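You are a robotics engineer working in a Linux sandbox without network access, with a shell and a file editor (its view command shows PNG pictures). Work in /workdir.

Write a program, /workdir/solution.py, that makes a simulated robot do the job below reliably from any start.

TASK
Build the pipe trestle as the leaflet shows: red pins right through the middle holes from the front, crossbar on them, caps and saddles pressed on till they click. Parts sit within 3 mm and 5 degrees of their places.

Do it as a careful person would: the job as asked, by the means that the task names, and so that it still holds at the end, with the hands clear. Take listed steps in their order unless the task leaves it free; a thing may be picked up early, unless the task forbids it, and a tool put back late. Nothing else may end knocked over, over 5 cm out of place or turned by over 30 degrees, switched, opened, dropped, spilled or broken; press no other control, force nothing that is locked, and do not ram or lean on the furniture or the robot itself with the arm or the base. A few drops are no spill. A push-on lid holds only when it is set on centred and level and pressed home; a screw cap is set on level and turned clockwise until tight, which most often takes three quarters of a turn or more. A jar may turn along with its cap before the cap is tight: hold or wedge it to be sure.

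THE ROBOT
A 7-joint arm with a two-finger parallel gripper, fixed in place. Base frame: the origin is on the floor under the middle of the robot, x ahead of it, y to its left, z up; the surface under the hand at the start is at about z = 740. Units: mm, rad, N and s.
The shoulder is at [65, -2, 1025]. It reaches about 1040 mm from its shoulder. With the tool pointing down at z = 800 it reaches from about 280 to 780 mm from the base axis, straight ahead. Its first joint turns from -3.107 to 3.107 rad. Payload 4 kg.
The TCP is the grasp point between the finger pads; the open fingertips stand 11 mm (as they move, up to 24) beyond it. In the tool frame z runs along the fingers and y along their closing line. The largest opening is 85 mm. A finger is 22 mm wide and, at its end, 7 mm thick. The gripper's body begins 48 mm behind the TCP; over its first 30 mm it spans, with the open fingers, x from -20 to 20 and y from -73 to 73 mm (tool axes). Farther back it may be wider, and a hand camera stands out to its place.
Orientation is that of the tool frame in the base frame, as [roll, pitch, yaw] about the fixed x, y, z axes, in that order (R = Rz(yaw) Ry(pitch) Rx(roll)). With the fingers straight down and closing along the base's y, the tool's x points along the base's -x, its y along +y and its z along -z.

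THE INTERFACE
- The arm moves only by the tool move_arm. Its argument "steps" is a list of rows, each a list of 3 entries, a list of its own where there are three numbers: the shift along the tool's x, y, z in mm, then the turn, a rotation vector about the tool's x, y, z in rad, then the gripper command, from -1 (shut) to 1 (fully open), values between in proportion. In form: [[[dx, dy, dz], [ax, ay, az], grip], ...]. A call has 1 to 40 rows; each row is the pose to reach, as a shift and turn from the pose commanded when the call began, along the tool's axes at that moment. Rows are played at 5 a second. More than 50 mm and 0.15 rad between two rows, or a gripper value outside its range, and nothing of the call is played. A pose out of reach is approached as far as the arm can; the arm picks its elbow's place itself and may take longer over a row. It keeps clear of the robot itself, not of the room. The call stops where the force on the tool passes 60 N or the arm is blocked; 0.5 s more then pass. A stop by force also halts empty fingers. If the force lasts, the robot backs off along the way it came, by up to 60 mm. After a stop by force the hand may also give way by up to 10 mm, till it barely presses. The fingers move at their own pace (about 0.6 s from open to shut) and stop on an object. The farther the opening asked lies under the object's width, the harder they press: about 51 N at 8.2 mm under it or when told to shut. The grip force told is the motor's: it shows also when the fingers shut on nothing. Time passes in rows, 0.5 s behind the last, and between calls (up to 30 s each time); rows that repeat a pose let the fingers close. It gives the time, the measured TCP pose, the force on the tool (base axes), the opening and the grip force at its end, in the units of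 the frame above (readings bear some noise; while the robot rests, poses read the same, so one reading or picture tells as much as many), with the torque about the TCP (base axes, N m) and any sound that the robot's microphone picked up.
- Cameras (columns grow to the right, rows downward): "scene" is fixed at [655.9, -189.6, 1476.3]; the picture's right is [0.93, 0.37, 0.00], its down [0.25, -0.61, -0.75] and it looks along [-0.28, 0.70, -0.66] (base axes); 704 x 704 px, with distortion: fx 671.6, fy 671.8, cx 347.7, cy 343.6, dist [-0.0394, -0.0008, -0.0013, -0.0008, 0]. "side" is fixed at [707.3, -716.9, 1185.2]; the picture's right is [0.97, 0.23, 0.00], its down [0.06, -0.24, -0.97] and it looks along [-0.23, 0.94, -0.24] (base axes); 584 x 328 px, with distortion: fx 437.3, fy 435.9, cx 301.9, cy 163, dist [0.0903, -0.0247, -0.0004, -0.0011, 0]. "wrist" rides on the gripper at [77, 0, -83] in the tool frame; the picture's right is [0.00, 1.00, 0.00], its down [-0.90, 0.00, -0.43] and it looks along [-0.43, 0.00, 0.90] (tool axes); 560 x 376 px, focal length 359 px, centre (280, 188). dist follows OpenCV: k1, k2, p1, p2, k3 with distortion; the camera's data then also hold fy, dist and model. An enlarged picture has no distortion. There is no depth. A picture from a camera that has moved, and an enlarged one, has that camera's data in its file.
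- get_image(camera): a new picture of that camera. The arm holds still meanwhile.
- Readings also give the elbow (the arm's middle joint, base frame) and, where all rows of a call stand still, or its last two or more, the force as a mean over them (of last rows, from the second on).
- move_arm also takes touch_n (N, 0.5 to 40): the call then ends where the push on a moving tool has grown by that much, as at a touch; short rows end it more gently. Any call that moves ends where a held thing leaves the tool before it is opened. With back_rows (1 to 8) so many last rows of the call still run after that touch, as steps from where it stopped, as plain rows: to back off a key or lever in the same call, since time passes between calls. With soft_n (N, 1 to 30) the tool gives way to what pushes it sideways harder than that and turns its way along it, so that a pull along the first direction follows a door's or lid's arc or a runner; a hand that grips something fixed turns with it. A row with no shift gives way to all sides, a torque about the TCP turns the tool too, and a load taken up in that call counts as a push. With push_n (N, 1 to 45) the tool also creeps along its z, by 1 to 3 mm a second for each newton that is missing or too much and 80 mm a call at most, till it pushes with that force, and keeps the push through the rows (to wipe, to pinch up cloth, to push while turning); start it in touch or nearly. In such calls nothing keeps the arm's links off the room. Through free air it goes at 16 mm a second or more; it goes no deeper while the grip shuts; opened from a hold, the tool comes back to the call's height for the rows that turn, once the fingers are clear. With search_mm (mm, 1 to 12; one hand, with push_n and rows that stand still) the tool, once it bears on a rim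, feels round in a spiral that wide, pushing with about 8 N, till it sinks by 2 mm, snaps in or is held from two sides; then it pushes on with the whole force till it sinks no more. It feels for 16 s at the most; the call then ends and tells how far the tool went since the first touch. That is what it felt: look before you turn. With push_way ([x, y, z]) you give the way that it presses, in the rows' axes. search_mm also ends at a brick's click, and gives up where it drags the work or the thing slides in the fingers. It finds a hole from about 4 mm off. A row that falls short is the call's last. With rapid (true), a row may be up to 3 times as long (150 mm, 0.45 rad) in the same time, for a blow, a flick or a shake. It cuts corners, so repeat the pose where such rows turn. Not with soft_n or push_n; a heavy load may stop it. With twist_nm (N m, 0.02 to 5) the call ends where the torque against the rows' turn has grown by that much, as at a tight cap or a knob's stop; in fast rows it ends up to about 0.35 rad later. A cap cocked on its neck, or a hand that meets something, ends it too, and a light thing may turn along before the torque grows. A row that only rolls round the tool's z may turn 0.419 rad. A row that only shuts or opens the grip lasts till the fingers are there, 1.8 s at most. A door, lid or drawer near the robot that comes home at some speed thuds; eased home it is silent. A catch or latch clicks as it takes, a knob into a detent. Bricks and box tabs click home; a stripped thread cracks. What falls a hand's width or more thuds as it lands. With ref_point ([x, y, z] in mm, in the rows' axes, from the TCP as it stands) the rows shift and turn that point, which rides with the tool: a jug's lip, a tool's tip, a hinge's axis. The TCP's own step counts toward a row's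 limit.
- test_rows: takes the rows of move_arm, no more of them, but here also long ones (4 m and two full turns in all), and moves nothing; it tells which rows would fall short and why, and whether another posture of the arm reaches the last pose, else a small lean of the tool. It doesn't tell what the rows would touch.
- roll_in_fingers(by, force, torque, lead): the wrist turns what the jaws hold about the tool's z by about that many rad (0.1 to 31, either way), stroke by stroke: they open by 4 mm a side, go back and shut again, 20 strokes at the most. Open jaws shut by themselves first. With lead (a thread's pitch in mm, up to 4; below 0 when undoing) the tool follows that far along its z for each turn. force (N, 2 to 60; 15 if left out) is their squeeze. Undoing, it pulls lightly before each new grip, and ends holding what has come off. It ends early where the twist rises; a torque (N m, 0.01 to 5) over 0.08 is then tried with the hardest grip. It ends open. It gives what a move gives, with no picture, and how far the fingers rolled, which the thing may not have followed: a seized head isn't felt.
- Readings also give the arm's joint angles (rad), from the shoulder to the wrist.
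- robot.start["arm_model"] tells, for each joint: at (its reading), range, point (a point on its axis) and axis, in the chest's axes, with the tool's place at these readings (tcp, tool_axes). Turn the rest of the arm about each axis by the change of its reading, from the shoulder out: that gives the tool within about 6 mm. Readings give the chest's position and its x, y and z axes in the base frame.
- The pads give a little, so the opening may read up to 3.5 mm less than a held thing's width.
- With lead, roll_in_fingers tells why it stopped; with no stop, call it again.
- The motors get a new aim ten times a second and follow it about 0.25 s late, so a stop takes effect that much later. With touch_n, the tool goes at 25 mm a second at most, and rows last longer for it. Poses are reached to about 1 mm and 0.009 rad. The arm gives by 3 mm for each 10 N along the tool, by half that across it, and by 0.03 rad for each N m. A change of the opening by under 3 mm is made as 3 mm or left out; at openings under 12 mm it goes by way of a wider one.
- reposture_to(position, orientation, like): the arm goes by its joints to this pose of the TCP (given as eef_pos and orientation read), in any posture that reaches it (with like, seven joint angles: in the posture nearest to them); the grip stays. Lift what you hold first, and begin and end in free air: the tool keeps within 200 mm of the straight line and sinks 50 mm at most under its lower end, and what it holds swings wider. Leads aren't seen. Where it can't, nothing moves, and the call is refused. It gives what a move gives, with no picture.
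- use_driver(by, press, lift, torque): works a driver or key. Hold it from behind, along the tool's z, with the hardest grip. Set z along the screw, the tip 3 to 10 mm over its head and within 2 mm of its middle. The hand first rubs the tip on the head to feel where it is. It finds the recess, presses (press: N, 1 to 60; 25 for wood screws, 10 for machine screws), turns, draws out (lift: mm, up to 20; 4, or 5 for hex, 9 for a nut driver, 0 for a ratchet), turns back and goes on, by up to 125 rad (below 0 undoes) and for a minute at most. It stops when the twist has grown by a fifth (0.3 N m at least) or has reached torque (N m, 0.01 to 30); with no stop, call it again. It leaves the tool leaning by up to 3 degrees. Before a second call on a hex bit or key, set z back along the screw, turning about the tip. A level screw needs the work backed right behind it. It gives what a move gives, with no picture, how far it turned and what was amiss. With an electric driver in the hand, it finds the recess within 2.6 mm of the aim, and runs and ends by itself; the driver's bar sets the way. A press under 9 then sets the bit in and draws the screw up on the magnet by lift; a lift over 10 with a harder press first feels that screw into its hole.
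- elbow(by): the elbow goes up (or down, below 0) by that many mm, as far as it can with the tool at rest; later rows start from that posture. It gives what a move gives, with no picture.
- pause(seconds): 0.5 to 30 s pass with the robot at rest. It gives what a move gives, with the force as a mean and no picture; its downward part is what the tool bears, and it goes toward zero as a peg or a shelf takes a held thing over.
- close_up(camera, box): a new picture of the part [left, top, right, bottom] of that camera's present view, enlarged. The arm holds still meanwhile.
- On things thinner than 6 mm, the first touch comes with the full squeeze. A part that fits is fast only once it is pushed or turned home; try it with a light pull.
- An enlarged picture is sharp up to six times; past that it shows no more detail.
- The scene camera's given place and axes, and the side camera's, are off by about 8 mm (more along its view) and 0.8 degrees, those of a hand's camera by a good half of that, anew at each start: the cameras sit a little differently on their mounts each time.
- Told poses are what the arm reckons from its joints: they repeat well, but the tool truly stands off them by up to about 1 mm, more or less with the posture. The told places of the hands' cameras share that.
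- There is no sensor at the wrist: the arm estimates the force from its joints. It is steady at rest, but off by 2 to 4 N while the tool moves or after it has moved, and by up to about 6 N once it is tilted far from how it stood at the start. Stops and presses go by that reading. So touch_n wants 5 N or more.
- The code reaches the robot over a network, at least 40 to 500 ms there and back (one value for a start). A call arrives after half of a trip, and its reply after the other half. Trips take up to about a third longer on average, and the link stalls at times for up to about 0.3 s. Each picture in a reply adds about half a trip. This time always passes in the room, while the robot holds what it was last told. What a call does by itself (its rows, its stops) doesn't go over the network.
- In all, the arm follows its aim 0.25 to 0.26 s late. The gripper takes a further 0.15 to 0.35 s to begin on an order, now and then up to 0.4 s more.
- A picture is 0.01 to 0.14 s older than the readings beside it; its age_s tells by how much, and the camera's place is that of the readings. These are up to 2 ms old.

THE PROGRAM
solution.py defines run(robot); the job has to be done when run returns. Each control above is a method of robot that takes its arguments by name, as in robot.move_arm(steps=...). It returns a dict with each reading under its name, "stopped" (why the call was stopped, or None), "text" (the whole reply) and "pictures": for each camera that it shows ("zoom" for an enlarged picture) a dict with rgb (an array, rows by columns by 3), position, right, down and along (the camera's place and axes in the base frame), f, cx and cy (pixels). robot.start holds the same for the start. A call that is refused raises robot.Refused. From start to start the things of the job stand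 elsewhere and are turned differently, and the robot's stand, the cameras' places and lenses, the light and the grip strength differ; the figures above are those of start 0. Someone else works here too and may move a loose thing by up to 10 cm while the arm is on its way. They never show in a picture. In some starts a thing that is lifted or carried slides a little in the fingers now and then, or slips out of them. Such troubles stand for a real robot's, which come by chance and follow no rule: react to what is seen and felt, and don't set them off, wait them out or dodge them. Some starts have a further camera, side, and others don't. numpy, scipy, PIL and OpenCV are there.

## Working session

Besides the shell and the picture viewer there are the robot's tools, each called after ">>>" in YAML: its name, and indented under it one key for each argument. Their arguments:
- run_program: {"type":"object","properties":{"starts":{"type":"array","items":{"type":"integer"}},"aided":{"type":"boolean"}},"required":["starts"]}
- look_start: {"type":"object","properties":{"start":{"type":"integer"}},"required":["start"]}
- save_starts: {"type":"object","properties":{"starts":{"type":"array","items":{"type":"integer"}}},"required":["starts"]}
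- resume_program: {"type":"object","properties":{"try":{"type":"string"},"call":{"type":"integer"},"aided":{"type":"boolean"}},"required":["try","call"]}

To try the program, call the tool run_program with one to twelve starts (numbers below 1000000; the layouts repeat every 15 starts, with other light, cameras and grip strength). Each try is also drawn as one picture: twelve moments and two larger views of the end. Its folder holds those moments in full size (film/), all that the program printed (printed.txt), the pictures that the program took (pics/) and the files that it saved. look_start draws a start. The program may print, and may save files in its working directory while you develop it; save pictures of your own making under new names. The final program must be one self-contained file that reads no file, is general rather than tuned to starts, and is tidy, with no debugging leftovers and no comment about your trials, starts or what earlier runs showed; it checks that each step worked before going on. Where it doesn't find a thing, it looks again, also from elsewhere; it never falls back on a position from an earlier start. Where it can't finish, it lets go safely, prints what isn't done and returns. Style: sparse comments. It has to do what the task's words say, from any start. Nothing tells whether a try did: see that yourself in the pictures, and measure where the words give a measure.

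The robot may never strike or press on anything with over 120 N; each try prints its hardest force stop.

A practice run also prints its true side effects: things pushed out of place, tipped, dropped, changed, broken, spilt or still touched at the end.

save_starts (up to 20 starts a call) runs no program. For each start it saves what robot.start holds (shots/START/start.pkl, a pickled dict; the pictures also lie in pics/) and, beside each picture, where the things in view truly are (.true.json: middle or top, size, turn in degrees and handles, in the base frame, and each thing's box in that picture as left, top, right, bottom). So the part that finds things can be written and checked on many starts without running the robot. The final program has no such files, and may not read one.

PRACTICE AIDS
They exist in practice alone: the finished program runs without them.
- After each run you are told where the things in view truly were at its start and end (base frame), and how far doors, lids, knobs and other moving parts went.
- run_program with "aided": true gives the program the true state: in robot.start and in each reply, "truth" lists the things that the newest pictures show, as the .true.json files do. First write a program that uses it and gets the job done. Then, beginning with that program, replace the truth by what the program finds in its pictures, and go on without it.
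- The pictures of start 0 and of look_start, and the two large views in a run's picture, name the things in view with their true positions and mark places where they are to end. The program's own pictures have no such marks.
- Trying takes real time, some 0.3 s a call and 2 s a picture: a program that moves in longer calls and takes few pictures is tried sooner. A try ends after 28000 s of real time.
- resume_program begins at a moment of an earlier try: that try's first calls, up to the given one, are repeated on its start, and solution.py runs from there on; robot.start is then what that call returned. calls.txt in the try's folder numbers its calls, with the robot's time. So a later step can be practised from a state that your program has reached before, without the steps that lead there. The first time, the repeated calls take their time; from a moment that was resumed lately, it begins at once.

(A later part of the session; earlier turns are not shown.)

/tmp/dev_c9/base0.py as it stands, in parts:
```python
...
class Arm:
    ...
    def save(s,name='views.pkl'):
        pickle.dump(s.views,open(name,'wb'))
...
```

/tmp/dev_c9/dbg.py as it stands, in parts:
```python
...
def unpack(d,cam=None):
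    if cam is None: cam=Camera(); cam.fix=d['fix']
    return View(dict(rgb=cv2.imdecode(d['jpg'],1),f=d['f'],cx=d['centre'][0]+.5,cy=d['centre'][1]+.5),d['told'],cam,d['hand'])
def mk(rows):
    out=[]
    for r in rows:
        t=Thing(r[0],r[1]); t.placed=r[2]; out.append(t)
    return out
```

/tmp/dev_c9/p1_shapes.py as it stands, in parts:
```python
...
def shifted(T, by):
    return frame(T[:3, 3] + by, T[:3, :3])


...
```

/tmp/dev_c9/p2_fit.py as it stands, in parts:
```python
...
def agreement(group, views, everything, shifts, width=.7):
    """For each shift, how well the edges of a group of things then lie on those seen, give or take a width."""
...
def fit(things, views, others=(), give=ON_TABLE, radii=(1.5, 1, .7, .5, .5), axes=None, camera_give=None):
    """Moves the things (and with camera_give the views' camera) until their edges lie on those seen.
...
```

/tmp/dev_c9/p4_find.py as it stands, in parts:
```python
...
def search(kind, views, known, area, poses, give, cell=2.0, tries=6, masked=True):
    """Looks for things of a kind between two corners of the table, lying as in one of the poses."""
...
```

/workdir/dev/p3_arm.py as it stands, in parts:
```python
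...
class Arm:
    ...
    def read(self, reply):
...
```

```bash
cd /workdir && bash tools/drops.sh 028; sed -n '34,140p' runs/028_start308/log.txt | cut -c1-210
```

```text
== 028_start308 [139] cpu 18.90 Stopped: the left post could not be fitted. Not done: left post, right post, left pin, right pin, crossbar, left cap, right cap, left saddle, right saddle
  STOP26 STOP26 STOP29 STOP29 STOP39 STOP24 STOP24 STOP23 STOP23 STOP41 [103]<does not go in> [109]<the hand did not get to its place> [114]<the hand did not get to its place> [119]<the hand did not get to its place> [124]<the hand did not get to its place> [130]<the hand did not get to its place>
== 028_start309 [639] cpu 116.87 Stopped: the right cap could not be fitted. Not done: right cap, left saddle, right saddle
  pos pos pin 
  [120]DROP pin@503,257,846 [123]SLIP st1:504,259,753/t6/0.92 pin 
  [182]DROP crossbar@324,352,966 [185]SLIP cro 
  [230]DROP cap@592,256,840 [233]SLIP st2:297,274,903/t41/0.34 st3:x st4:x st5:x st6:x cap st7:x st8:x [386]<is not to be seen> st9:486,320,919/t7/0.42 st10:x st11:x st12:x st13:x st14:x [512]<is not to be seen> st15:485,320,920/t4/0.40 st16:x st17:x st18:x st19:x st20:x [638]<is not to be seen>
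== 028_start310 [331] cpu 35.59 The trestle is built.
  pos pos pin pin 
  [141]DROP crossbar@578,75,965 [144]SLIP cro cap 
  [214]DROP cap@465,-347,805 [217]SLIP cap 
  [268]DROP saddle@513,17,904 [271]SLIP st1:513,18,884/t2/0.98 sad sad sad
== 028_start311 [747] cpu 474.12 Stopped: the right saddle could not be fitted. Not done: right saddle
  pos pos 
  [89]DROP pin@427,202,960 [92]SLIP st1:565,214,750/t0/0.87 pin pin 
  [182]DROP crossbar@503,398,966 [185]SLIP st2:448,389,758/t90/0.79 st3:681,237,756/t0/0.85 R224 st4:67,544,758/t90/0.88 R223 st5:194,537,758/t0/0.84 [272]<is not where it was> cro(-3 0 0.72) cap cap 
  [364]DROP saddle@681,237,866 [367]SLIP st6:x st7:458,254,884/t13/0.33 st8:x st9:x sad sad(-4 1 0.91) st10:x [527]<is not to be seen> st11:x st12:511,314,894/t4/0.26 st13:x st14:x st15:x [636]<is not to be seen> st16:x st17:510,317,884/t9/0.21 st18:x st19:x st20:x [745]<is not to be seen>
== 028_start312 [402] cpu 93.34 The trestle is built.
  pos 
  [76]DROP post@439,497,906 [79]SLIP pos 
  [120]DROP pin@418,267,959 [123]SLIP pin pin 
  [207]DROP crossbar@322,333,967 [210]SLIP st1:298,367,758/t90/0.79 R223 st2:286,594,758/t0/0.83 cro cap cap 
  [337]DROP saddle@447,320,930 [340]SLIP st3:446,319,884/t2/0.93 sad sad sad sad
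== 028_start313 [500] cpu 168.90 The trestle is built.
  pos pos pin 
  [127]DROP pin@328,368,958 [130]SLIP st1:494,479,749/t0/0.89 pin 
  [195]DROP crossbar@362,221,967 [198]SLIP st2:319,197,758/t90/0.77 R228 st3:48,601,758/t0/0.90 [250]SLIP cro cap cap 
  [343]DROP saddle@516,359,811 [346]SLIP st4:446,366,758/t90/0.77 R345 st5:480,389,758/t90/0.83 R254 [393]<is not where it was> st6:459,473,758/t90/0.90 R261 st7:451,420,756/t0/0.97 sad sad sad
== 028_start314 [500] cpu 155.74 The trestle is built.
  pos pos 
  [96]DROP pin@428,-234,800 [99]SLIP st1:426,-246,749/t0/0.87 pin pin 
  [193]DROP crossbar@432,1,968 [196]SLIP st2:384,32,758/t90/0.78 R227 st3:610,314,758/t0/0.86 cro cap cap 
  [331]DROP saddle@529,-72,973 [334]SLIP st4:476,-39,883/t12/0.34 st5:701,104,760/t90/0.83 st6:660,209,760/t90/0.83 R276 st7:480,331,760/t90/0.81 sad sad sad sad
== 028_start315 [608] cpu 114.73 Stopped: the right cap could not be fitted. Not done: right cap, left saddle, right saddle
  st1:372,601,758/t0/0.83 pos 
  [78]DROP post@300,424,855 [81]SLIP pos pin pin cro cap 
  [225]DROP cap@557,303,908 [228]SLIP st2:x st3:x st4:439,335,901/t24/0.43 st5:x st6:x st7:x st8:x st9:x [365]<is not to be seen> st10:x st11:x st12:439,335,901/t23/0.44 st13:x st14:x st15:x [485]<is not to be seen> st16:x st17:x st18:439,335,906/t27/0.38 st19:x st20:x st21:x [606]<is not to be seen>
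[42] thing foot (443.2 298.2 767.0) yaw 5.9 tilt 0.0 sc 0.91 ev 1247
[42] thing leaflet (633.5 549.4 872.5) yaw -59.0 tilt 60.0 sc 1.00 ev 161
[42] thing crossbar (229.3 413.6 758.0) yaw 29.7 tilt 0.0 sc 0.77 ev 870
[42] thing post (357.4 551.4 825.0) yaw 10.6 tilt 0.0 sc 0.77 ev 386
[42] thing post (186.0 507.4 825.0) yaw 6.0 tilt 0.0 sc 0.82 ev 281
[42] thing pin (474.8 67.6 755.0) yaw -47.8 tilt 0.0 sc 0.83 ev 98
[42] thing pin (514.7 23.7 755.0) yaw -46.8 tilt 0.0 sc 0.79 ev 74
[42] thing saddle (688.4 266.8 755.5) yaw 134.4 tilt 0.0 sc 0.97 ev 163
[42] thing saddle (745.5 238.4 755.5) yaw 149.5 tilt 0.0 sc 0.91 ev 124
[42] thing cap (638.9 236.5 750.5) yaw 71.1 tilt 0.0 sc 0.87 ev 124
[42] thing cap (582.6 152.1 750.5) yaw -4.3 tilt 0.0 sc 0.98 ev 87
[42] plan left post cost 6.94 rests 0 direct True w 30 [  0.   0. 140.] lean 0.00 side 1.00
[44]   mv t=95 24 [357.6 551.4 963.5] err [0.2 0.  0.3] [-1.  4. -3.] F [-0.  0.  0.] w 46.40 j3,7 0.08 0.71   
[45] fit#2 post (357.1 551.8 825.0) yaw 10.7 tilt 0.0 sc 0.98 ev 78 true [357.0, 552.0, 825.0] 101.0
[45] fit#3 post (357.1 551.8 825.0) yaw 10.7 tilt 0.0 sc 0.98 ev 78 true [357.0, 552.0, 825.0] 101.0
[46]   mv t=97 2 [357.7 551.6 943. ] err [ 0.6 -0.2 -0.2] [-3.  3. -5.] F [-1.  1. -0.] w 46.00 j3,7 0.07 0.71   
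[47]   mv t=100 4 [357.9 551.6 893.2] err [ 0.8 -0.2  0. ] [-1.  4. -5.] F [-0.  0.  0.] w 46.00 j3,7 0.07 0.71 {'touch_n': 10}  
[48]   mv t=101 4 [357.9 551.6 893.2] err [ 0.8 -0.2  0. ] [-1.  4. -5.] F [-0.  0.  0.] w 46.00 j3,7 0.07 0.71   
[49]   mv t=103 4 [356.5 551.9 893.5] err [ 0.1 -0.1  0.3] [-1.  4. -5.] F [-1.  1. -0.] w 46.00 j3,7 0.07 0.71   
[50]   mv t=104 4 [357.6 551.9 893.3] err [-0.2  0.2  0.4] [-1.  4. -5.] F [ 0.  2. -1.] w 46.40 j3,7 0.07 0.71   
[51] fit#4 post (357.2 552.1 825.0) yaw 10.7 tilt 0.0 sc 0.98 ev 66 true [357.0, 552.0, 825.0] 101.0
[51] fit#5 post (357.2 552.1 825.0) yaw 10.8 tilt 0.0 sc 0.98 ev 66 true [357.0, 552.0, 825.0] 101.0
[52]   mv t=106 3 [357.5 551.9 893.4] err [0.4 0.1 0.2] [-1.  4. -5.] F [ 0.  2. -1.] w 30.00 j3,7 0.07 0.71   
[53]   mv t=108 4 [357.6 552.1 922.8] err [ 0.5  0.3 -0.4] [-1.  4. -5.] F [-1.  1. -1.] w 30.00 j3,7 0.10 0.72   
[54]   mv t=114 23 [336.9 352.6 924.1] err [-0.2 -0.   0.1] [ 3.  2. -1.] F [-0. -1. -3.] w 30.00 j3,7 0.47 -0.57   
[55] fit#6 foot (443.0 298.8 767.0) yaw 5.9 tilt 0.0 sc 0.73 ev 17 true [443.0, 298.0, 767.0] 6.0
[57]   mv t=120 9 [343.9 288.7 977.4] err [ 0.3  0.1 -0. ] [ 3.  2. -1.] F [-1. -0. -4.] w 30.00 j3,7 0.19 -0.62   
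[58] fit#7 post (343.8 288.2 906.8) yaw -84.2 tilt 0.2 sc 0.49 ev 7 true [345.0, 288.0, 881.0] 6.0
[58] hold sunk post shift [0.05 0.71 2.24] turn [0. 0. 0.] sc 0.49 ev 7
[58] hold swung post shift [ 2.92  0.72 -0.65] turn [0. 0. 0.] sc 0.50 ev 8
[58] hold swung post shift [1.63 0.55 3.08] turn [-0.    1.43  0.  ] sc 0.54 ev 15
[58] hold swung post shift [2.96 0.49 0.9 ] turn [0.   3.59 0.  ] sc 0.53 ev 12
[58] hold swung post shift [-1.99  0.02 -2.6 ] turn [ 0.   -3.92 -0.  ] sc 0.39 ev -10
[58] hold swung post shift [6.21 0.44 0.57] turn [ 0.    8.53 -0.  ] sc 0.38 ev -10
[58] hold swung post shift [-6.21  0.15 -2.24] turn [-0.   -9.03  0.  ] sc 0.30 ev -24
[58] hold swung post shift [12.66 -0.4  -6.58] turn [ 0.   10.46 -0.  ] sc 0.35 ev -16
[58] hold chosen post shift [0.05 0.71 2.24] turn [0. 0. 0.] sc 0.35 ev -16
[59]   mv t=122 5 [343.5 289.4 954.6] err [ 0.   0.1 -0. ] [-1.  1. -1.] F [-1. -1. -3.] w 30.00 j3,7 0.19 -0.62   
[60]   mv t=124 19 [343.8 289.  934. ] err [ 0.3 -0.3 30.4] [ 3.  2. -1.] F [-1. -1. -3.] w 30.00 j3,7 0.18 -0.61 {'touch_n': 8} stopped in row 10: the force on the tool changed by as much as was asked; the com
[60] left left post 26.36 [  0.06  -0.24 -26.36] F [-1.4 -0.8 -3.3]
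[61]   mv t=126 12 [343.8 289.  934. ] err [ 0.3 -0.3 30.4] [ 3.  2. -1.] F [-0. -0. -4.] w 30.00 j3,7 0.18 -0.61 {'touch_n': 12} stopped in row 4: the force on the tool changed by as much as was asked; the com
[61] left left post 26.36 [  0.06  -0.24 -26.36] F [-0.3 -0.2 -4.3]
[62]   mv t=128 9 [343.1 290.3 979.9] err [-0.4  1.   0.3] [-6.  1. -3.] F [ 1.  0. -4.] w 30.00 j3,7 0.18 -0.64   
[63]   mv t=131 9 [336.7 353.4 923.6] err [-0.2  0.2 -0.4] [-5. -6. -1.] F [-1. -0. -5.] w 30.00 j3,7 0.14 -0.74   
[64] fit#8 foot (443.2 298.3 767.0) yaw 5.9 tilt 0.0 sc 0.73 ev 16 true [443.0, 298.0, 767.0] 6.0
[65]   mv t=134 9 [343.1 289.3 978.9] err [-0.5  0.5 -0.7] [-5. -6. -1.] F [-1.  1. -4.] w 30.00 j3,7 0.16 -0.65   
[66] fit#9 post (343.5 288.3 908.4) yaw -84.2 tilt 0.4 sc 0.48 ev 6 true [344.0, 288.0, 882.0] 6.0
[66] hold sunk post shift [0.   0.61 2.13] turn [0. 0. 0.] sc 0.48 ev 5
[66] hold swung post shift [ 2.43  0.64 -0.3 ] turn [0. 0. 0.] sc 0.53 ev 13
[66] hold swung post shift [1.25 0.57 2.79] turn [0.   1.13 0.  ] sc 0.57 ev 20
[66] hold swung post shift [ 0.25  0.51 -3.45] turn [ 0.   -3.06  0.  ] sc 0.51 ev 9
[66] hold swung post shift [2.86 0.37 0.4 ] turn [0.   3.07 0.  ] sc 0.47 ev 2
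[66] hold swung post shift [-6.11  0.2  -3.38] turn [ 0.   -8.86 -0.  ] sc 0.26 ev -31
[66] hold swung post shift [5.88 0.43 0.48] turn [-0.    8.64 -0.  ] sc 0.42 ev -4
[66] hold swung post shift [-13.59   0.09  -1.67] turn [  0.   -14.34  -0.  ] sc 0.23 ev -30
[66] hold chosen post shift [ 2.43  0.64 -0.3 ] turn [0. 0. 0.] sc 0.23 ev -30
[67]   mv t=136 5 [341.  288.8 952.3] err [-0.3  0.3  0.2] [-3. -9. -1.] F [ 1. -0. -3.] w 30.00 j3,7 0.15 -0.65   
[68]   mv t=138 4 [341.6 288.9 951.7] err [ 0.   0.3 -0.2] [-4. -7. -1.] F [ 2.  0. -2.] w 30.00 j3,7 0.15 -0.64   
[69]   mv t=140 19 [341.5 288.8 933.8] err [ 0.2  0.3 32.7] [-5. 12. -0.] F [-0.  0. -3.] w 30.00 j3,7 0.14 -0.62 {'touch_n': 8} stopped in row 9: the force on the tool changed by as much as was asked; the comm
[69] left left post 28.69 [  1.55   0.44 -28.69] F [-0.3  0.4 -3.1]
[70]   mv t=142 12 [341.2 289.2 933.7] err [-0.1  0.7 32.6] [-6.  1. -1.] F [-1. -1. -4.] w 30.00 j3,7 0.14 -0.64 {'touch_n': 12} stopped in row 4: the force on the tool changed by as much as was asked; the com
[70] left left post 28.60 [  0.3    0.19 -28.6 ] F [-0.9 -0.6 -4.2]
[71]   mv t=144 9 [340.9 288.1 976.9] err [-0.4 -0.4 -0.2] [ 3.  4. -1.] F [-2.  1. -5.] w 30.00 j3,7 0.14 -0.64   
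[72]   mv t=147 9 [336.4 352.7 924. ] err [-0.7 -0.1  0. ] [ 3.  4. -1.] F [-0. -1. -4.] w 30.00 j3,7 0.11 -0.74   
[73] fit#10 foot (443.3 298.4 767.0) yaw 5.9 tilt 0.0 sc 0.73 ev 17 true [443.0, 298.0, 767.0] 6.0
[74]   mv t=150 9 [342.2 288.5 976.9] err [-0.7 -0.2 -0.2] [ 3.  4. -1.] F [ 0.  0. -4.] w 30.00 j3,7 0.12 -0.64   
[75] fit#11 post (341.9 288.1 906.3) yaw -84.2 tilt 0.3 sc 0.54 ev 16 true [344.0, 289.0, 880.0] 6.0
[75] hold sunk post shift [0.01 0.61 2.19] turn [0. 0. 0.] sc 0.54 ev 15
[75] hold swung post shift [1.86 0.49 0.34] turn [0. 0. 0.] sc 0.50 ev 8
[75] hold swung post shift [2.07 0.45 3.39] turn [-0.    1.93 -0.  ] sc 0.62 ev 29
[75] hold swung post shift [2.31 0.33 6.55] turn [ 0.    4.03 -0.  ] sc 0.64 ev 30
[75] hold swung post shift [ 0.78  0.41 -3.29] turn [ 0.  -2.7 -0. ] sc 0.52 ev 12
[75] hold swung post shift [6.45 0.46 0.61] turn [0.   8.17 0.  ] sc 0.41 ev -6
[75] hold swung post shift [-6.    0.1  -2.35] turn [-0.   -8.18 -0.  ] sc 0.25 ev -32
[75] hold swung post shift [14.19 -0.27 -4.74] turn [-0.   12.57  0.  ] sc 0.26 ev -31
[75] hold chosen post shift [2.31 0.33 6.55] turn [ 0.    4.03 -0.  ] sc 0.26 ev -31
[76]   mv t=152 5 [348.3 289.3 958.6] err [-0.   0.3 -0.3] [ 2. -0. -1.] F [ 0.  0. -4.] w 30.00 j3,7 0.12 -0.58   
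[77]   mv t=154 4 [348.2 288.5 958.9] err [-0.1  0.1 -0.3] [ 4.  0. -2.] F [ 1.  1. -3.] w 30.00 j3,7 0.12 -0.58   
[78]   mv t=156 19 [347.7 288.6 950.6] err [-0.6 -0.4 42.7] [ 1.  2. -1.] F [-0.  0. -4.] w 30.00 j3,7 0.12 -0.58 {'touch_n': 8} stopped in row 6: the force on the tool changed by as much as was asked; the comm
[78] left left post 38.68 [  0.91   0.13 -38.68] F [-0.4  0.3 -3.5]
[79]   mv t=158 7 [348.7 288.9 984. ] err [ 0.4 -0.1  0.1] [1. 2. 6.] F [-1.  1. -4.] w 30.00 j3,7 0.11 -0.58   
[80]   mv t=160 8 [348.5 353.8 963.8] err [-0.6 -0.2  0.2] [1. 2. 8.] F [-2.  0. -3.] w 30.00 j3,7 0.09 -0.68   
[81] fit#12 foot (443.4 298.3 767.0) yaw 5.9 tilt 0.0 sc 0.72 ev 15 true [443.0, 298.0, 767.0] 6.0
[82]   mv t=163 8 [345.6 288.7 983.7] err [ 0.2  0.2 -0.2] [2. 2. 5.] F [-0.  1. -5.] w 30.00 j3,7 0.10 -0.59   
[83] fit#13 post (340.7 287.8 888.6) yaw -83.8 tilt 4.1 sc 0.47 ev 4 true [344.0, 289.0, 887.0] 6.0
[83] hold sunk post shift [ 1.95  0.59 26.86] turn [0. 0. 0.] sc 0.47 ev 4
[83] hold swung post shift [2.3  0.47 0.01] turn [0. 0. 0.] sc 0.51 ev 10
[83] hold swung post shift [2.69 0.47 3.59] turn [-0.    2.35 -0.  ] sc 0.60 ev 26
[83] hold swung post shift [3.54 0.37 4.29] turn [-0.    3.29  0.  ] sc 0.63 ev 31
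[83] hold swung post shift [-2.52 -0.04 -2.77] turn [-0.   -4.32 -0.  ] sc 0.35 ev -16
[83] hold swung post shift [4.13 0.59 2.09] turn [-0.   7.7  0. ] sc 0.47 ev 3
[83] hold swung post shift [-6.45  0.23 -2.34] turn [ 0.   -8.23 -0.  ] sc 0.31 ev -23
[83] hold swung post shift [13.4  -0.69 -2.81] turn [-0.   13.37  0.  ] sc 0.28 ev -27
[83] hold chosen post shift [3.54 0.37 4.29] turn [-0.    3.29  0.  ] sc 0.28 ev -27
[84]   mv t=165 5 [343.  288.  956.5] err [-0.1 -0.3 -0.3] [2. 1. 6.] F [-1. -1. -4.] w 30.00 j3,7 0.09 -0.60   
[85]   mv t=167 4 [343.  288.  956.8] err [-0.2 -0.4 -0.3] [ 2. -0.  3.] F [-0.  0. -4.] w 30.00 j3,7 0.10 -0.61   
[86]   mv t=170 18 [343.1 288.  933.4] err [ 0.  -0.3 27.6] [ 2. -0. -2.] F [ 0.  2. -4.] w 30.00 j3,7 0.09 -0.60 {'touch_n': 8} stopped in row 11: the force on the tool changed by as much as was asked; the com
[86] left left post 23.62 [ -0.09   0.07 -23.62] F [ 0.2  1.9 -3.8]
[87]   mv t=171 11 [343.2 288.  933.5] err [ 0.1 -0.3 27.7] [ 2. -0. -4.] F [ 0.  0. -4.] w 30.00 j3,7 0.09 -0.60 {'touch_n': 12} stopped in row 4: the force on the tool changed by as much as was asked; the com
[87] left left post 23.72 [ -0.18   0.07 -23.72] F [ 0.1  0.2 -3.5]
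[88]   mv t=174 10 [343.8 288.4 982.1] err [0.7 0.1 0.3] [ 0. -0.  7.] F [-1. -0. -4.] w 30.00 j3,7 0.09 -0.61   
[89]   mv t=176 9 [319.6 351.5 925.3] err [-0.3  0.6  0.1] [ 0. -0.  7.] F [-0. -0. -5.] w 30.00 j3,7 0.05 -0.75   
[90] fit#14 foot (443.3 298.5 767.0) yaw 5.9 tilt 0.0 sc 0.74 ev 18 true [443.0, 298.0, 767.0] 6.0
[91]   mv t=179 9 [344.4 290.9 981.8] err [0.1 0.7 0. ] [ 0. -0.  6.] F [ 0.  2. -3.] w 30.00 j3,7 0.07 -0.62   
[92] fit#15 post (340.4 290.5 886.5) yaw -83.8 tilt 3.3 sc 0.39 ev -11 true [345.0, 291.0, 885.0] 6.0
[92] hold sunk post shift [ 1.51  0.01 26.99] turn [0. 0. 0.] sc 0.39 ev -11
[92] hold swung post shift [ 4.54  0.4  -2.25] turn [0. 0. 0.] sc 0.51 ev 9
```

View /workdir/runs/028_start308/film.png

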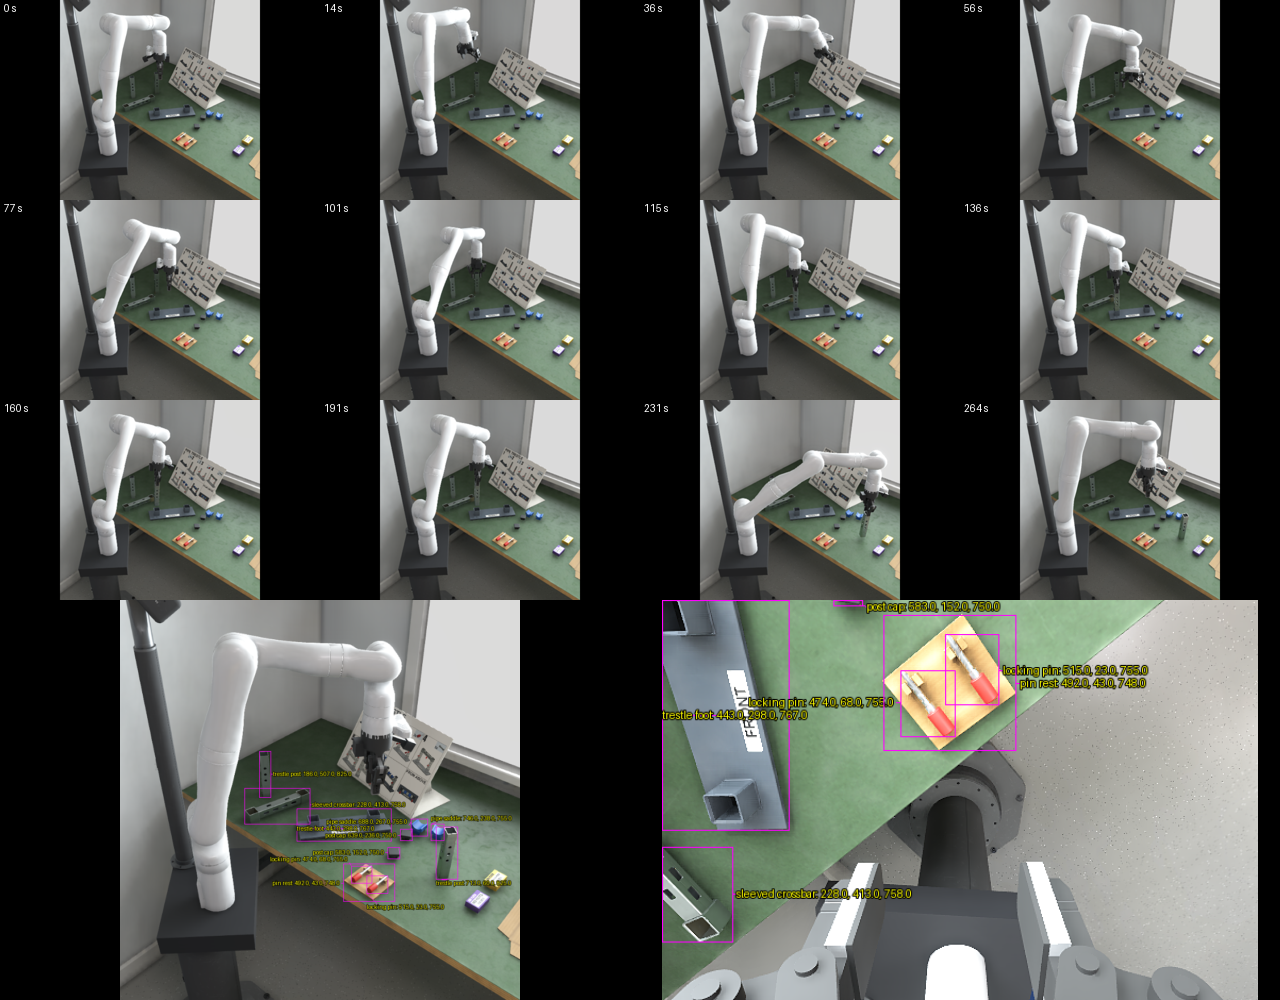

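```bash
cd /workdir && cat dev/p5_grips.py && ls runs/028_start308/ runs/028_start308/pics | head -70 | tr '\n' ' '; cat dev/log.py | sed -n '/def log_hold/,/^def /p'
```

```text
# ---------------------------------------------------------------- grips and places

class Grip:
    """Tool poses in a part's frame: the fingers close along one of its axes and reach past a point by bite."""

    def __init__(self, kind, point, axis, width, bite, cost=0.0):
        self.point, self.width, self.cost = np.array(point, float), width, cost
        across = frame(point) @ (turn(EZ, np.pi / 2), frame(), turn(EX, np.pi / 2))[axis]
        poses = []
        for flip, tilt in itertools.product((0, np.pi), np.radians(np.arange(-180, 180, 7.5))):
            askew = abs(wrap(4 * tilt)) / 4
            depth = (bite - 11 * np.sin(askew)) / np.cos(askew) - tip_reach(width)
            poses.append(across @ turn(EZ, flip) @ DOWN @ turn(EY, tilt) @ frame((0, 0, depth)))
        self.poses = np.array(poses)[clearance(poses, hand(width + 4), Thing(kind, frame()).solids()) > 1.5]


class Kind:
    """How a kind of part is held, goes in and is pushed home.

    It goes in along way, from depth before its seat, with the point lead first. variants are the poses, each with
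    a cost, in which it may be left at its seat, and nudges are changes of aim to try where it does not go in.
    swings are angles by which it may have turned in the fingers, and stages are depths at which to stop and look.
    """

    def __init__(self, name, count, grips, pushes, depth, clicks=False, way=-EZ, lead=(0, 0, 0), standoff=30.0,
                 variants=None, nudges=None, swings=(), stages=()):
        self.count, self.depth, self.clicks, self.way, self.lead, self.standoff = count, depth, clicks, way, lead, standoff
        self.swings, self.stages = swings, stages
        self.grips, self.pushes = ([Grip(name, *g) for g in given] for given in (grips, pushes))
        self.variants = variants or [(S, 0) for S in SHAPES[name].turns]
        self.nudges = nudges or [frame((x, y, 0)) for x, y in ((0, 0), (0, 0), (1.5, 0), (-1.5, 0), (0, 1.5), (0, -1.5))]


KIT = dict(
    crossbar=Kind("crossbar", 1, [((x, 0, 18), axis, 30, bite, abs(x) + 13 - bite) for x in (0, 25, -25)
                                  for axis in (1, 2) for bite in (13, 0)],
                  [((0, 0, BAR_TOP), axis, 0, -3) for axis in (0, 1)], 71, swings=(0, .06, -.06, .14, -.14)),
    post=Kind("post", 2, [((0, 0, z), axis, 30, 10, (140 - z) / 4) for z in (140, 105, 65) for axis in (0, 1)],
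              [((0, 0, POST_LENGTH), axis, 22, -3) for axis in (0, 1)], SOCKET_TOP - PLATE_TOP, swings=(0, .06, -.06, .14, -.14, .25)),
    pin=Kind("pin", 2, [((0, y, 0), 0, 18, bite, cost + 60 - 10 * bite) for y, cost in ((-4, 0), (-10, 10)) for bite in (6, 4)],
             [((0, -31, 0), 0, 0, 6)], 45,
             way=EY, lead=(0, PIN_TIP, 0), standoff=14.0,
             variants=[(frame((0, -short, 0)) @ turn(EY, roll), 3 * short + 70 * abs(roll))
                       for short in (0, 10) for roll in (0, .2, -.2, .4, -.4)],
             nudges=[frame(), turn(EX, .03)], swings=(.03, .1, .17, .25, .35, .5), stages=(10, 24, 38)),
    saddle=Kind("saddle", 2, [((0, 0, 18), 1, 37, 13), ((0, 0, 18), 1, 37, 9, 4), ((0, 0, 24), 0, 40, 12, 4),
                              ((0, 0, 24), 0, 40, 4, 14)], [((0, 0, 31), 0, 0, -2)], SADDLE_LEG, clicks=True),
    cap=Kind("cap", 2, [((0, 0, z), axis, width, bite, cost) for axis in (0, 1)
                        for z, width, bite, cost in ((16.5, 34, 10.5, 0), (16.5, 34, 2, 25), (6, 25, 4, 15))],
             [((0, 0, 21), axis, 0, -3) for axis in (0, 1)], CAP_PLUG, clicks=True))


class Place:
    """Where a part belongs: on which things, at x along the foot."""

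    def __init__(self, kind, x, foot, bases=()):
        self.kind, self.x, self.foot, self.bases = kind, x, foot, bases
        self.part, self.clicked = None, False

    def __str__(self):
        return {-1: "left ", 0: "", 1: "right "}[np.sign(self.x)] + self.kind

    @property
    def hosts(self):
        return [base.part for base in self.bases] or [self.foot]

    @property
    def goal(self):
        T = self.hosts[0].T
        if self.kind == "post":
            return T @ frame((self.x, 0, PLATE_TOP))
        if self.kind == "pin":
            return frame(T[:3, 3], self.foot.T[:3, :3]) @ frame((0, -PIN_SEAT, MIDDLE_HOLE))
        if self.kind == "crossbar":
            a, b = (post.T[:3, 3] for post in self.hosts)
            return flat(*(a + b) / 2, np.arctan2(*(b - a)[1::-1])) @ frame((0, 0, MIDDLE_HOLE + 4.5))
        return T @ frame((0, 0, POST_LENGTH - CAP_PLUG) if self.kind == "cap" else (self.x, 0, BAR_TOP - SADDLE_LEG))

    @property
    def way(self):
        return self.goal[:3, :3] @ KIT[self.kind].way

    def mouth(self, host):
        """Points round the spot of a host that takes the part."""
        x, z = dict(foot=(self.x, SOCKET_TOP), post=(0, POST_LENGTH), crossbar=(self.x, BAR_TOP))[host.kind]
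        return carry(host.T, [(x + a, b, z) for a in (-19, 19) for b in (-19, 19)])

    def misfit(self, part):
        """How far the part stands short of its seat, beside it and askew."""
        offset = self.goal[:3, 3] - part.T[:3, 3]
        short = offset @ self.way
        askew = min(apart(self.goal @ S, part.T)[1] for S in part.shape.turns)
        return short, np.linalg.norm(offset - short * self.way), askew


def places_on(foot):
    posts = [Place("post", x, foot) for x in (-POST_X, POST_X)]
    pins, caps = ([Place(kind, post.x, foot, [post]) for post in posts] for kind in ("pin", "cap"))
    bar = Place("crossbar", 0, foot, posts)
    return [*posts, *pins, bar, *caps, *(Place("saddle", x, foot, [bar]) for x in (-SADDLE_X, SADDLE_X))]


def top_spots(thing):
    points = carry(thing.T, thing.shape.corners[:8] if thing.kind == "pin" and thing.placed else thing.shape.corners)
    return points[points[:, 2] > points[:, 2].max() - 22]
runs/028_start308/: al003.pkl al005.pkl al006.pkl al007.pkl al008.pkl al009.pkl al010.pkl al011.pkl al012.pkl al013.pkl al014.pkl al015.pkl al016.pkl al017.pkl al018.pkl al019.pkl al020.pkl al021.pkl al022.pkl al023.pkl calls.txt film film.png fit001.jpg fit002.jpg fit003.jpg fit004.jpg fit005.jpg fit006.jpg fit007.jpg fit008.jpg fit009.jpg fit010.jpg fit011.jpg fit012.jpg fit013.jpg fit014.jpg fit015.jpg fit016.jpg fit017.jpg fit018.jpg fit019.jpg fit020.jpg fit021.jpg fit022.jpg fit023.jpg log.txt pics printed.txt scan1.pkl solution.py views1.jpg  runs/028_start308/pics: 000_scene.json 000_scene.png 000_side.json 000_side.png 000_wrist.json 000_wrist.png 002_scene.json 002_scene.png 006_wrist.json 006_wrist.png 009_wrist.json 009_wrist.png 011_wrist.json 011_wrist.png 014_wrist.json def log_hold(b, before, tag):
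    R = b.arm.T[:3, :3]; part = b.arm.held
    log("hold", tag, part.kind, "shift", R.T @ (part.middle - carry(before, part.shape.middle)), "turn", np.degrees(R.T @ rotvec(part.T[:3, :3] @ before[:3, :3].T)), "sc", float(part.score), "ev", int(part.evidence))
class _Spy:
    def __init__(self, robot):
        self._robot = robot; self.start = robot.start; self.Refused = robot.Refused
        _STATE["truth"] = robot.start.get("truth")
    def __getattr__(self, name):
        f = getattr(self._robot, name)
        def call(**kw):
            r = f(**kw); _STATE["calls"] += 1
            if r.get("truth") and r.get("pictures"): _STATE["truth"] = r["truth"]
            return r
        return call
_run = run
def run(robot):
```

```bash
cd /workdir && python3 -c "
from PIL import Image
import glob
fs=sorted(glob.glob('runs/028_start308/pics/05[5-9]*.png'))+['runs/028_start308/fit007.jpg','runs/028_start308/fit013.jpg']
print(fs)
ims=[Image.open(f).convert('RGB') for f in fs[-3:]]
W=sum(i.width for i in ims); H=max(i.height for i in ims)
o=Image.new('RGB',(W,H)); x=0
for i in ims: o.paste(i,(x,0)); x+=i.width
o.save('/tmp/a.png'); print(o.size)
"; grep -n "SOCKET_TOP\|PLATE_TOP" dev/p1_shapes.py | head -5; sed -n '/^def align/,/^def [a-z]/p;/^def agreement/,/^def [a-z]/p' dev/p2_fit.py; grep -h "hold chosen post" runs/02[2-8]*/log.txt | awk '{print}' | python3 -c "
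import sys,re
z=[float(re.search(r'shift \[\s*(\S+)\s+(\S+)\s+(\S+?)\s*\]',l)[3]) for l in sys.stdin]
print(len(z), sorted(round(v) for v in z if abs(v)>3))"
```

```text
['runs/028_start308/pics/058_zoom.png', 'runs/028_start308/fit007.jpg', 'runs/028_start308/fit013.jpg']
(1680, 376)
14:PLATE_TOP, SOCKET_TOP, POST_LENGTH, MIDDLE_HOLE = 12.0, 54.0, 170.0, 95.0
150:    edges = [oblong(90.3, 18.3, frame((0, -30, PLATE_TOP + .2)), LIGHT, corner=2)]
151:    boxes = [span(300, 90, (0, PLATE_TOP))]
153:        edges.append(oblong(33.8, 33.8, frame((x, 0, SOCKET_TOP)), DARK, step=4, corner=4))
154:        boxes.append(span((x - 19, x + 19), 38, (PLATE_TOP, SOCKET_TOP)))
def agreement(group, views, everything, shifts, width=.7):
    """For each shift, how well the edges of a group of things then lie on those seen, give or take a width."""
    merit, count = np.zeros(len(shifts)), 1
    for thing, view in itertools.product(group, views):
        X, normal, colour = edge_samples(thing, view, [s for t in everything if t is not thing for s in t.solids()])
        if len(X):
            uv = view.pixels(X[:, None] + shifts)
            across = normal[:, None] * max(1.0, width * view.scale(thing.middle))
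            rise = rise_of(view.read(uv + across) - view.read(uv - across), colour)
            merit += (np.clip(rise, 0, None) / (np.abs(rise) + 15)).sum(0)
            count += len(X)
    return merit / max(count, 20 * len(views))


def align(group, view, everything, shifts):
def align(group, view, everything, shifts):
    """The one of the shifts that fits best; small ones are likelier."""
    log_align(group, view, everything, shifts)  #dbg
    return shifts[(agreement(group, [view], everything, shifts) - .1 * np.tanh(np.linalg.norm(shifts, axis=1) / 6)).argmax()]


def level_shifts(reach):
116 [3, 3, 3, 4, 4, 4, 4, 4, 4, 5, 7, 23, 26, 28]
```

View /tmp/a.png

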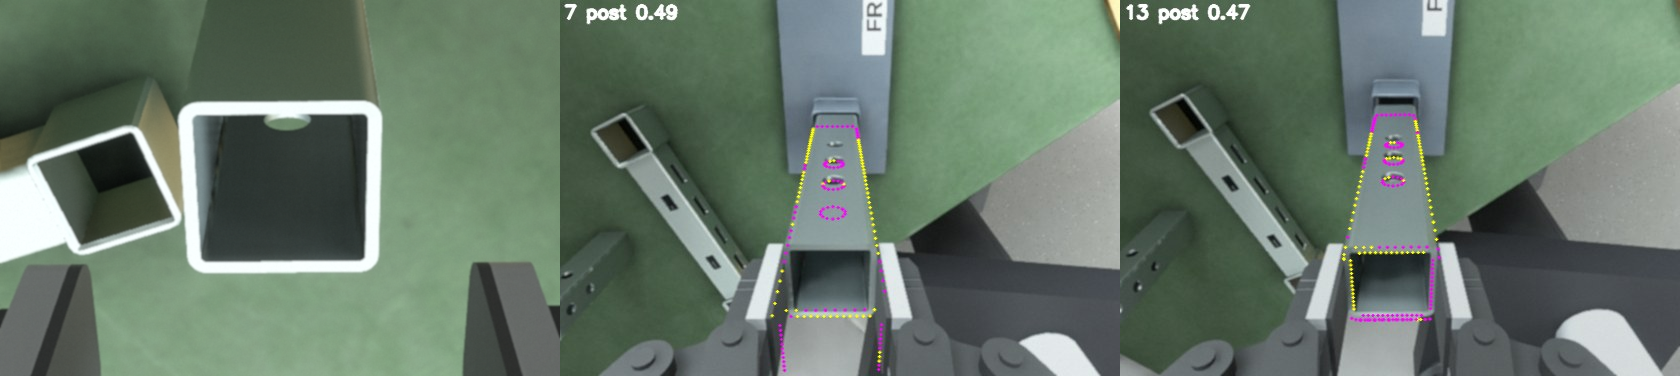

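```bash
cd /workdir && sed -n '/def log_align/,/^def /p' dev/log.py; cat dev/dbg.py | head -40; for f in runs/02[0-8]*/log.txt; do grep -B1 "hold sunk" $f | python3 -c "
import sys,re
L=[l for l in sys.stdin if l.strip()!='--']
for a,b in zip(L[::2],L[1::2]):
    m=re.search(r'fit#(\d+) (\w+) \((\S+) (\S+) (\S+)\).*true \[(\S+), (\S+), (\S+)\]',a); s=re.search(r'shift \[\s*(\S+)\s+(\S+)\s+(\S+?)\s*\]',b)
    if not s: continue
    if m:
        d=float(m[5])+float(s[3])-float(m[8])
        if abs(d)>5 and abs(d)<60 and abs(float(m[3])-float(m[6]))<15: print('$f'[5:-8],m[1],m[2],'true sink %.0f'%d,'seen',s[3])
    elif float(s[3])>6: print('$f'[5:-8],a.split()[1:3],'seen',s[3])
"; done
```

```text
def log_align(group, view, everything, shifts):
    if _STATE.get("view") is view: return
    _STATE["view"] = view
    pickle.dump(dict(view=_pack(view), things=[(t.kind, t.T, t.placed, t in group) for t in everything], shifts=shifts, truth=_STATE["truth"]), open("al%03d.pkl" % (_STATE["n"] + 1), "wb"))
def log_study(b, kind, point, found, views):
import sys,pickle,glob,time,os
sys.path.insert(0,'/workdir/tools'); from mont import mont
for f in sorted(glob.glob('/workdir/dev/p[0-9]_*.py')): exec(compile(''.join(l if '#dbg' not in l else '\n' for l in open(f)),f,'exec'))
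np.set_printoptions(precision=2,suppress=True,linewidth=170)
_s=open('/workdir/dev/log.py').read()
exec(_s[_s.index('KIND ='):_s.index('def log(')]); exec(_s[_s.index('def overlay'):_s.index('def log_fit')])
_s=open('/workdir/dev/aided.py').read(); exec(_s[:_s.index('def _survey')])
def scene_view(pic,cam=None):
    return View(pic,frame(pic['position'],np.c_[pic['right'],pic['down'],pic['along']]),cam or Camera(),[])
def unpack(d,cam=None):
    if cam is None: cam=Camera(); cam.fix=d['fix']
    return View(dict(rgb=cv2.imdecode(d['jpg'],1),f=d['f'],cx=d['centre'][0]+.5,cy=d['centre'][1]+.5),d['told'],cam,d['hand'])
def mk(rows):
    out=[]
    for r in rows:
        t=Thing(r[0],r[1]); t.placed=r[2]; out.append(t)
    return out
022_start117 ['fit#7', 'post'] seen 26.45
023_start117 ['fit#35', 'pin'] seen 6.63
023_start120 ['fit#32', 'pin'] seen 6.88
023_start120 ['fit#38', 'pin'] seen 16.24
023_start123 ['fit#13', 'post'] seen 22.84
023_start124 ['fit#71', 'crossbar'] seen 6.78
024_start138 ['fit#70', 'saddle'] seen 8.21
025_start300 79 crossbar true sink 5 seen 5.54
025_start304 101 pin true sink 9 seen 4.52
026_start124 47 crossbar true sink 7 seen 6.29
028_start308 7 post true sink 28 seen 2.24
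028_start308 9 post true sink 29 seen 2.13
028_start308 11 post true sink 28 seen 2.19
028_start308 13 post true sink 28 seen 26.86
028_start308 15 post true sink 28 seen 26.99
028_start308 17 post true sink 28 seen 28.24
028_start308 18 post true sink 30 seen 3.51
028_start308 19 post true sink 32 seen 4.93
028_start308 20 post true sink 32 seen 4.37
028_start308 21 post true sink 31 seen -0.02
028_start308 22 post true sink 30 seen 2.73
028_start308 23 post true sink 30 seen 3.01
028_start313 91 saddle true sink 29 seen 28.19
```

```bash
cd /workdir && grep -n "hold \|left left\|left right\|trouble" runs/025_start301/log.txt | head -30 | cut -c1-160; cat > /tmp/t30.py <<'EOF'
exec(open('/workdir/dev/dbg.py').read())
for run,n in [('028_start308',7),('028_start308',9),('028_start308',13),('022_start117',7),('023_start123',13),('028_start310',7),('028_start312',7)]:
    d=pickle.load(open('/workdir/runs/%s/al%03d.pkl'%(run,n),'rb')); v=unpack(d['view']); T=mk(d['things']); part=[t for t,r in zip(T,d['things']) if r[3]][0]
    down=d['shifts'][1]
    sh=np.outer(np.arange(0,46),down)
    a=agreement([part],[v],T,sh)
    print(run,n,part.kind,(a[::2]*100).round().astype(int))
    b=part.T; out=[]
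    for s in range(0,46,5):
        part.T=shifted(b,down*s); a2=agreement([part],[v],T,np.zeros((1,3)))[0]
        fit([part],[v],[t for t in T if t is not part],np.array([1.5,1.5,4,.02,.02,0]),(2,1.5,1,.7,.5,.5)); out.append('%d>%.0f:%.2f/%d'%(s,(part.T-b)[:3,3]@down,part.score,part.evidence))
    print('   ',' '.join(out))
EOF
python3 /tmp/t30.py
```

```text
60:[52] hold sunk post shift [ 0.02 -0.65  0.21] turn [0. 0. 0.] sc 0.35 ev -16
61:[52] hold swung post shift [ 0.16 -0.69  0.06] turn [0. 0. 0.] sc 0.35 ev -16
62:[52] hold swung post shift [ 1.47 -0.43 -5.19] turn [-0.   -2.19 -0.  ] sc 0.35 ev -17
63:[52] hold swung post shift [-5.48 -0.37 -0.38] turn [ 0.   -3.48 -0.  ] sc 0.33 ev -19
64:[52] hold swung post shift [ 3.3  -0.59  1.86] turn [-0.    2.93 -0.  ] sc 0.40 ev -10
65:[52] hold swung post shift [-12.12   0.6   -2.88] turn [-0.   -8.45  0.  ] sc 0.32 ev -18
66:[52] hold swung post shift [11.21  0.49  2.92] turn [-0.    8.56  0.  ] sc 0.43 ev -3
67:[52] hold swung post shift [-13.88  -0.34  -1.4 ] turn [ -0.   -13.95  -0.  ] sc 0.32 ev -20
68:[52] hold chosen post shift [ 0.02 -0.65  0.21] turn [0. 0. 0.] sc 0.32 ev -20
71:[54] !! trouble left post the hand did not get to its place
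74:[56] hold sunk post shift [0.01 0.36 0.09] turn [0. 0. 0.] sc 0.23 ev -38
75:[56] hold swung post shift [ 1.36 -0.58 -1.3 ] turn [0. 0. 0.] sc 0.23 ev -39
76:[56] hold swung post shift [ 0.1  -0.12 -4.39] turn [ 0.   -2.45 -0.  ] sc 0.28 ev -28
77:[56] hold swung post shift [-3.84  0.12 -4.7 ] turn [-0.   -4.83  0.  ] sc 0.26 ev -31
78:[56] hold swung post shift [ 6.79 -0.42 -3.06] turn [-0.   2.2 -0. ] sc 0.28 ev -29
79:[56] hold swung post shift [-11.72   0.06  -5.04] turn [ 0.   -9.29  0.  ] sc 0.28 ev -24
80:[56] hold swung post shift [10.96  0.45  2.35] turn [0.   8.12 0.  ] sc 0.33 ev -27
81:[56] hold swung post shift [-16.42  -0.5   -1.52] turn [ -0.  -15.2  -0. ] sc 0.29 ev -22
82:[56] hold chosen post shift [0. 0. 0.] turn [0. 0. 0.] sc 0.29 ev -22
95:[68] !! trouble left post the post did not stay where it was put
135:[92] !! trouble left post the post slipped out of the fingers
218:[146] hold sunk post shift [ 0.02 -0.04  0.28] turn [0. 0. 0.] sc 0.93 ev 83
219:[146] hold swung post shift [ 0.07 -0.05  0.23] turn [0. 0. 0.] sc 0.93 ev 83
220:[146] hold swung post shift [ 0.27 -0.05  0.24] turn [-0.    0.13  0.  ] sc 0.93 ev 83
221:[146] hold swung post shift [-3.2  -0.35 -2.  ] turn [ 0.   -4.05 -0.  ] sc 0.51 ev 9
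222:[146] hold swung post shift [ 1.92 -0.02  0.38] turn [-0.    2.34  0.  ] sc 0.61 ev 27
223:[146] hold swung post shift [-8.06 -0.01 -1.74] turn [-0.   -8.36  0.  ] sc 0.49 ev 7
224:[146] hold swung post shift [ 5.2  -0.01  0.64] turn [ 0.    7.26 -0.  ] sc 0.49 ev 6
225:[146] hold swung post shift [-12.6   -0.07  -2.46] turn [ -0.   -11.48   0.  ] sc 0.50 ev 6
226:[146] hold chosen post shift [ 0.02 -0.04  0.28] turn [0. 0. 0.] sc 0.50 ev 6
028_start308 7 post [42 48 44 47 46 42 42 39 36 35 35 38 41 44 53 66 66 57 51 47 42 39 39]
    0>-1:0.50/7 5>5:0.54/15 10>6:0.50/9 15>12:0.39/-13 20>19:0.36/-18 25>25:0.43/-3 30>29:0.95/102 35>30:0.77/62 40>37:0.55/19 45>42:0.41/-8
028_start308 9 post [41 48 46 47 44 42 39 35 34 33 35 39 41 46 57 66 65 55 52 45 39 39 38]
    0>-2:0.51/9 5>4:0.57/20 10>8:0.45/0 15>12:0.37/-18 20>20:0.37/-17 25>26:0.45/0 30>29:0.94/99 35>31:0.79/68 40>37:0.59/26 45>42:0.44/-2
028_start308 13 post [40 47 41 44 45 48 48 45 41 40 37 39 47 53 57 55 56 55 51 47 44 42 41]
    0>-2:0.54/14 5>2:0.47/3 10>8:0.45/0 15>11:0.37/-16 20>17:0.38/-15 25>27:0.45/0 30>30:0.72/56 35>35:0.62/34 40>39:0.41/-7 45>47:0.40/-11
022_start117 7 post [34 35 37 37 35 33 33 32 33 33 35 37 37 45 50 65 67 59 53 48 42 39 37]
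    0>-1:0.41/-8 5>3:0.47/2 10>9:0.41/-7 15>13:0.42/-5 20>19:0.41/-6 25>24:0.51/11 30>31:0.95/79 35>32:0.78/48 40>37:0.50/7 45>45:0.41/-6
023_start123 13 post [41 40 38 38 38 37 38 40 46 48 60 62 69 53 43 40 42 42 41 40 39 39 39]
    0>-4:0.65/32 5>4:0.44/-2 10>10:0.37/-16 15>16:0.46/2 20>20:0.53/16 25>24:0.69/48 30>26:0.59/27 35>35:0.39/-12 40>41:0.40/-10 45>46:0.40/-11
028_start310 7 post [73 62 40 33 31 30 30 29 28 28 28 31 32 32 32 42 32 38 30 28 28 28 27]
    0>-0:0.96/108 5>1:0.50/11 10>8:0.41/-7 15>16:0.36/-18 20>19:0.38/-13 25>23:0.44/-1 30>29:0.48/6 35>33:0.47/4 40>41:0.30/-26 45>44:0.33/-23
028_start312 7 post [68 55 51 38 37 35 32 31 32 33 34 38 39 39 37 34 33 33 33 32 31 33 34]
    0>0:0.87/68 5>1:0.68/37 10>9:0.42/-5 15>14:0.38/-14 20>20:0.37/-15 25>23:0.40/-9 30>29:0.32/-25 35>33:0.28/-30 40>38:0.38/-11 45>43:0.37/-13
```

```bash
cd /workdir && sed -n '52,59p;69,73p' runs/025_start301/log.txt | cut -c1-220; sed -i "s/for run,n in \[.*/for run,n in [('025_start301',7),('025_start301',8)]:/" /tmp/t30.py; python3 /tmp/t30.py; python3 -c "
from PIL import Image
ims=[Image.open(f).convert('RGB') for f in ['runs/025_start301/fit007.jpg','runs/025_start301/fit008.jpg']]
W=sum(i.width for i in ims); H=max(i.height for i in ims)
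o=Image.new('RGB',(W,H)); x=0
for i in ims: o.paste(i,(x,0)); x+=i.width
o.save('/tmp/a.png')"
```

```text
[46] fit#4 post (274.4 399.1 825.0) yaw 79.3 tilt 0.0 sc 1.00 ev 80 true [275.0, 399.0, 825.0] -101.0
[46] fit#5 post (274.4 399.1 825.0) yaw 79.3 tilt 0.0 sc 1.00 ev 80 true [275.0, 399.0, 825.0] -101.0
[47]   mv t=96 3 [274.6 398.9 893.3] err [-0.1 -0.1  0.1] [ 5.  3. -1.] F [ 1. -0.  0.] w 30.10 j3,7 0.05 0.34   
[48]   mv t=97 4 [274.6 398.6 923.4] err [-0.1 -0.4  0.2] [ 5.  3. -1.] F [ 0.  0. -5.] w 30.10 j3,7 0.05 0.34   
[49]   mv t=100 8 [393.7 467.  924.3] err [-0.1  0.2  0.3] [-0. -2.  1.] F [0. 1. 2.] w 30.10 j3,7 0.18 -0.02   
[50] fit#6 foot (368.0 491.1 767.0) yaw 138.0 tilt 0.0 sc 0.73 ev 17 true [368.0, 491.0, 767.0] 138.0
[51]   mv t=102 9 [442.2 424.3 977.6] err [-0.1  0.2  0.3] [ 0. -1.  1.] F [ 0.  1. -3.] w 30.10 j3,7 0.21 0.09   
[52] fit#7 post (441.9 424.8 909.1) yaw 48.1 tilt 0.1 sc 0.35 ev -17 true [426.0, 407.0, 891.0] -132.0
[53]   mv t=105 5 [442.9 426.2 965.6] err [ 0.2  2.6 13.1] [ 9. -9.  3.] F [-1.  2. 15.] w 30.10 j3,7 0.20 0.09   
[54]   mv t=107 6 [442.3 423.8 997.2] err [ -0.1  -1.8 -13.4] [-8.  9. -1.] F [-0.  1. -4.] w 30.10 j3,7 0.20 0.09   
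[54] !! trouble left post the hand did not get to its place
[55]   mv t=112 20 [569.3  58.6 939.2] err [-0.7 -0.7  0.7] [-4. -0. -3.] F [ 0.  0. -3.] w 30.10 j3,7 0.41 0.20   
[56] fit#8 post (569.5 58.0 870.8) yaw 6.5 tilt 0.2 sc 0.23 ev -38 true [545.0, 56.0, 853.0] -173.0
025_start301 7 post [32 23 23 24 25 27 28 33 34 35 33 29 28 27 27 27 30 29 31 32 31 28 27]
    0>-3:0.34/-19 5>4:0.36/-19 10>9:0.36/-20 15>17:0.27/-35 20>19:0.30/-30 25>26:0.27/-35 30>28:0.41/-7 35>32:0.30/-32 40>38:0.26/-38 45>42:0.23/-45
025_start301 8 post [24 17 15 14 15 16 18 20 22 21 19 16 14 13 13 13 14 14 15 15 15 14 13]
    0>-3:0.26/-32 5>4:0.29/-34 10>10:0.27/-42 15>15:0.21/-49 20>19:0.17/-57 25>22:0.17/-57 30>28:0.25/-39 35>34:0.16/-58 40>39:0.16/-57 45>45:0.13/-63
```

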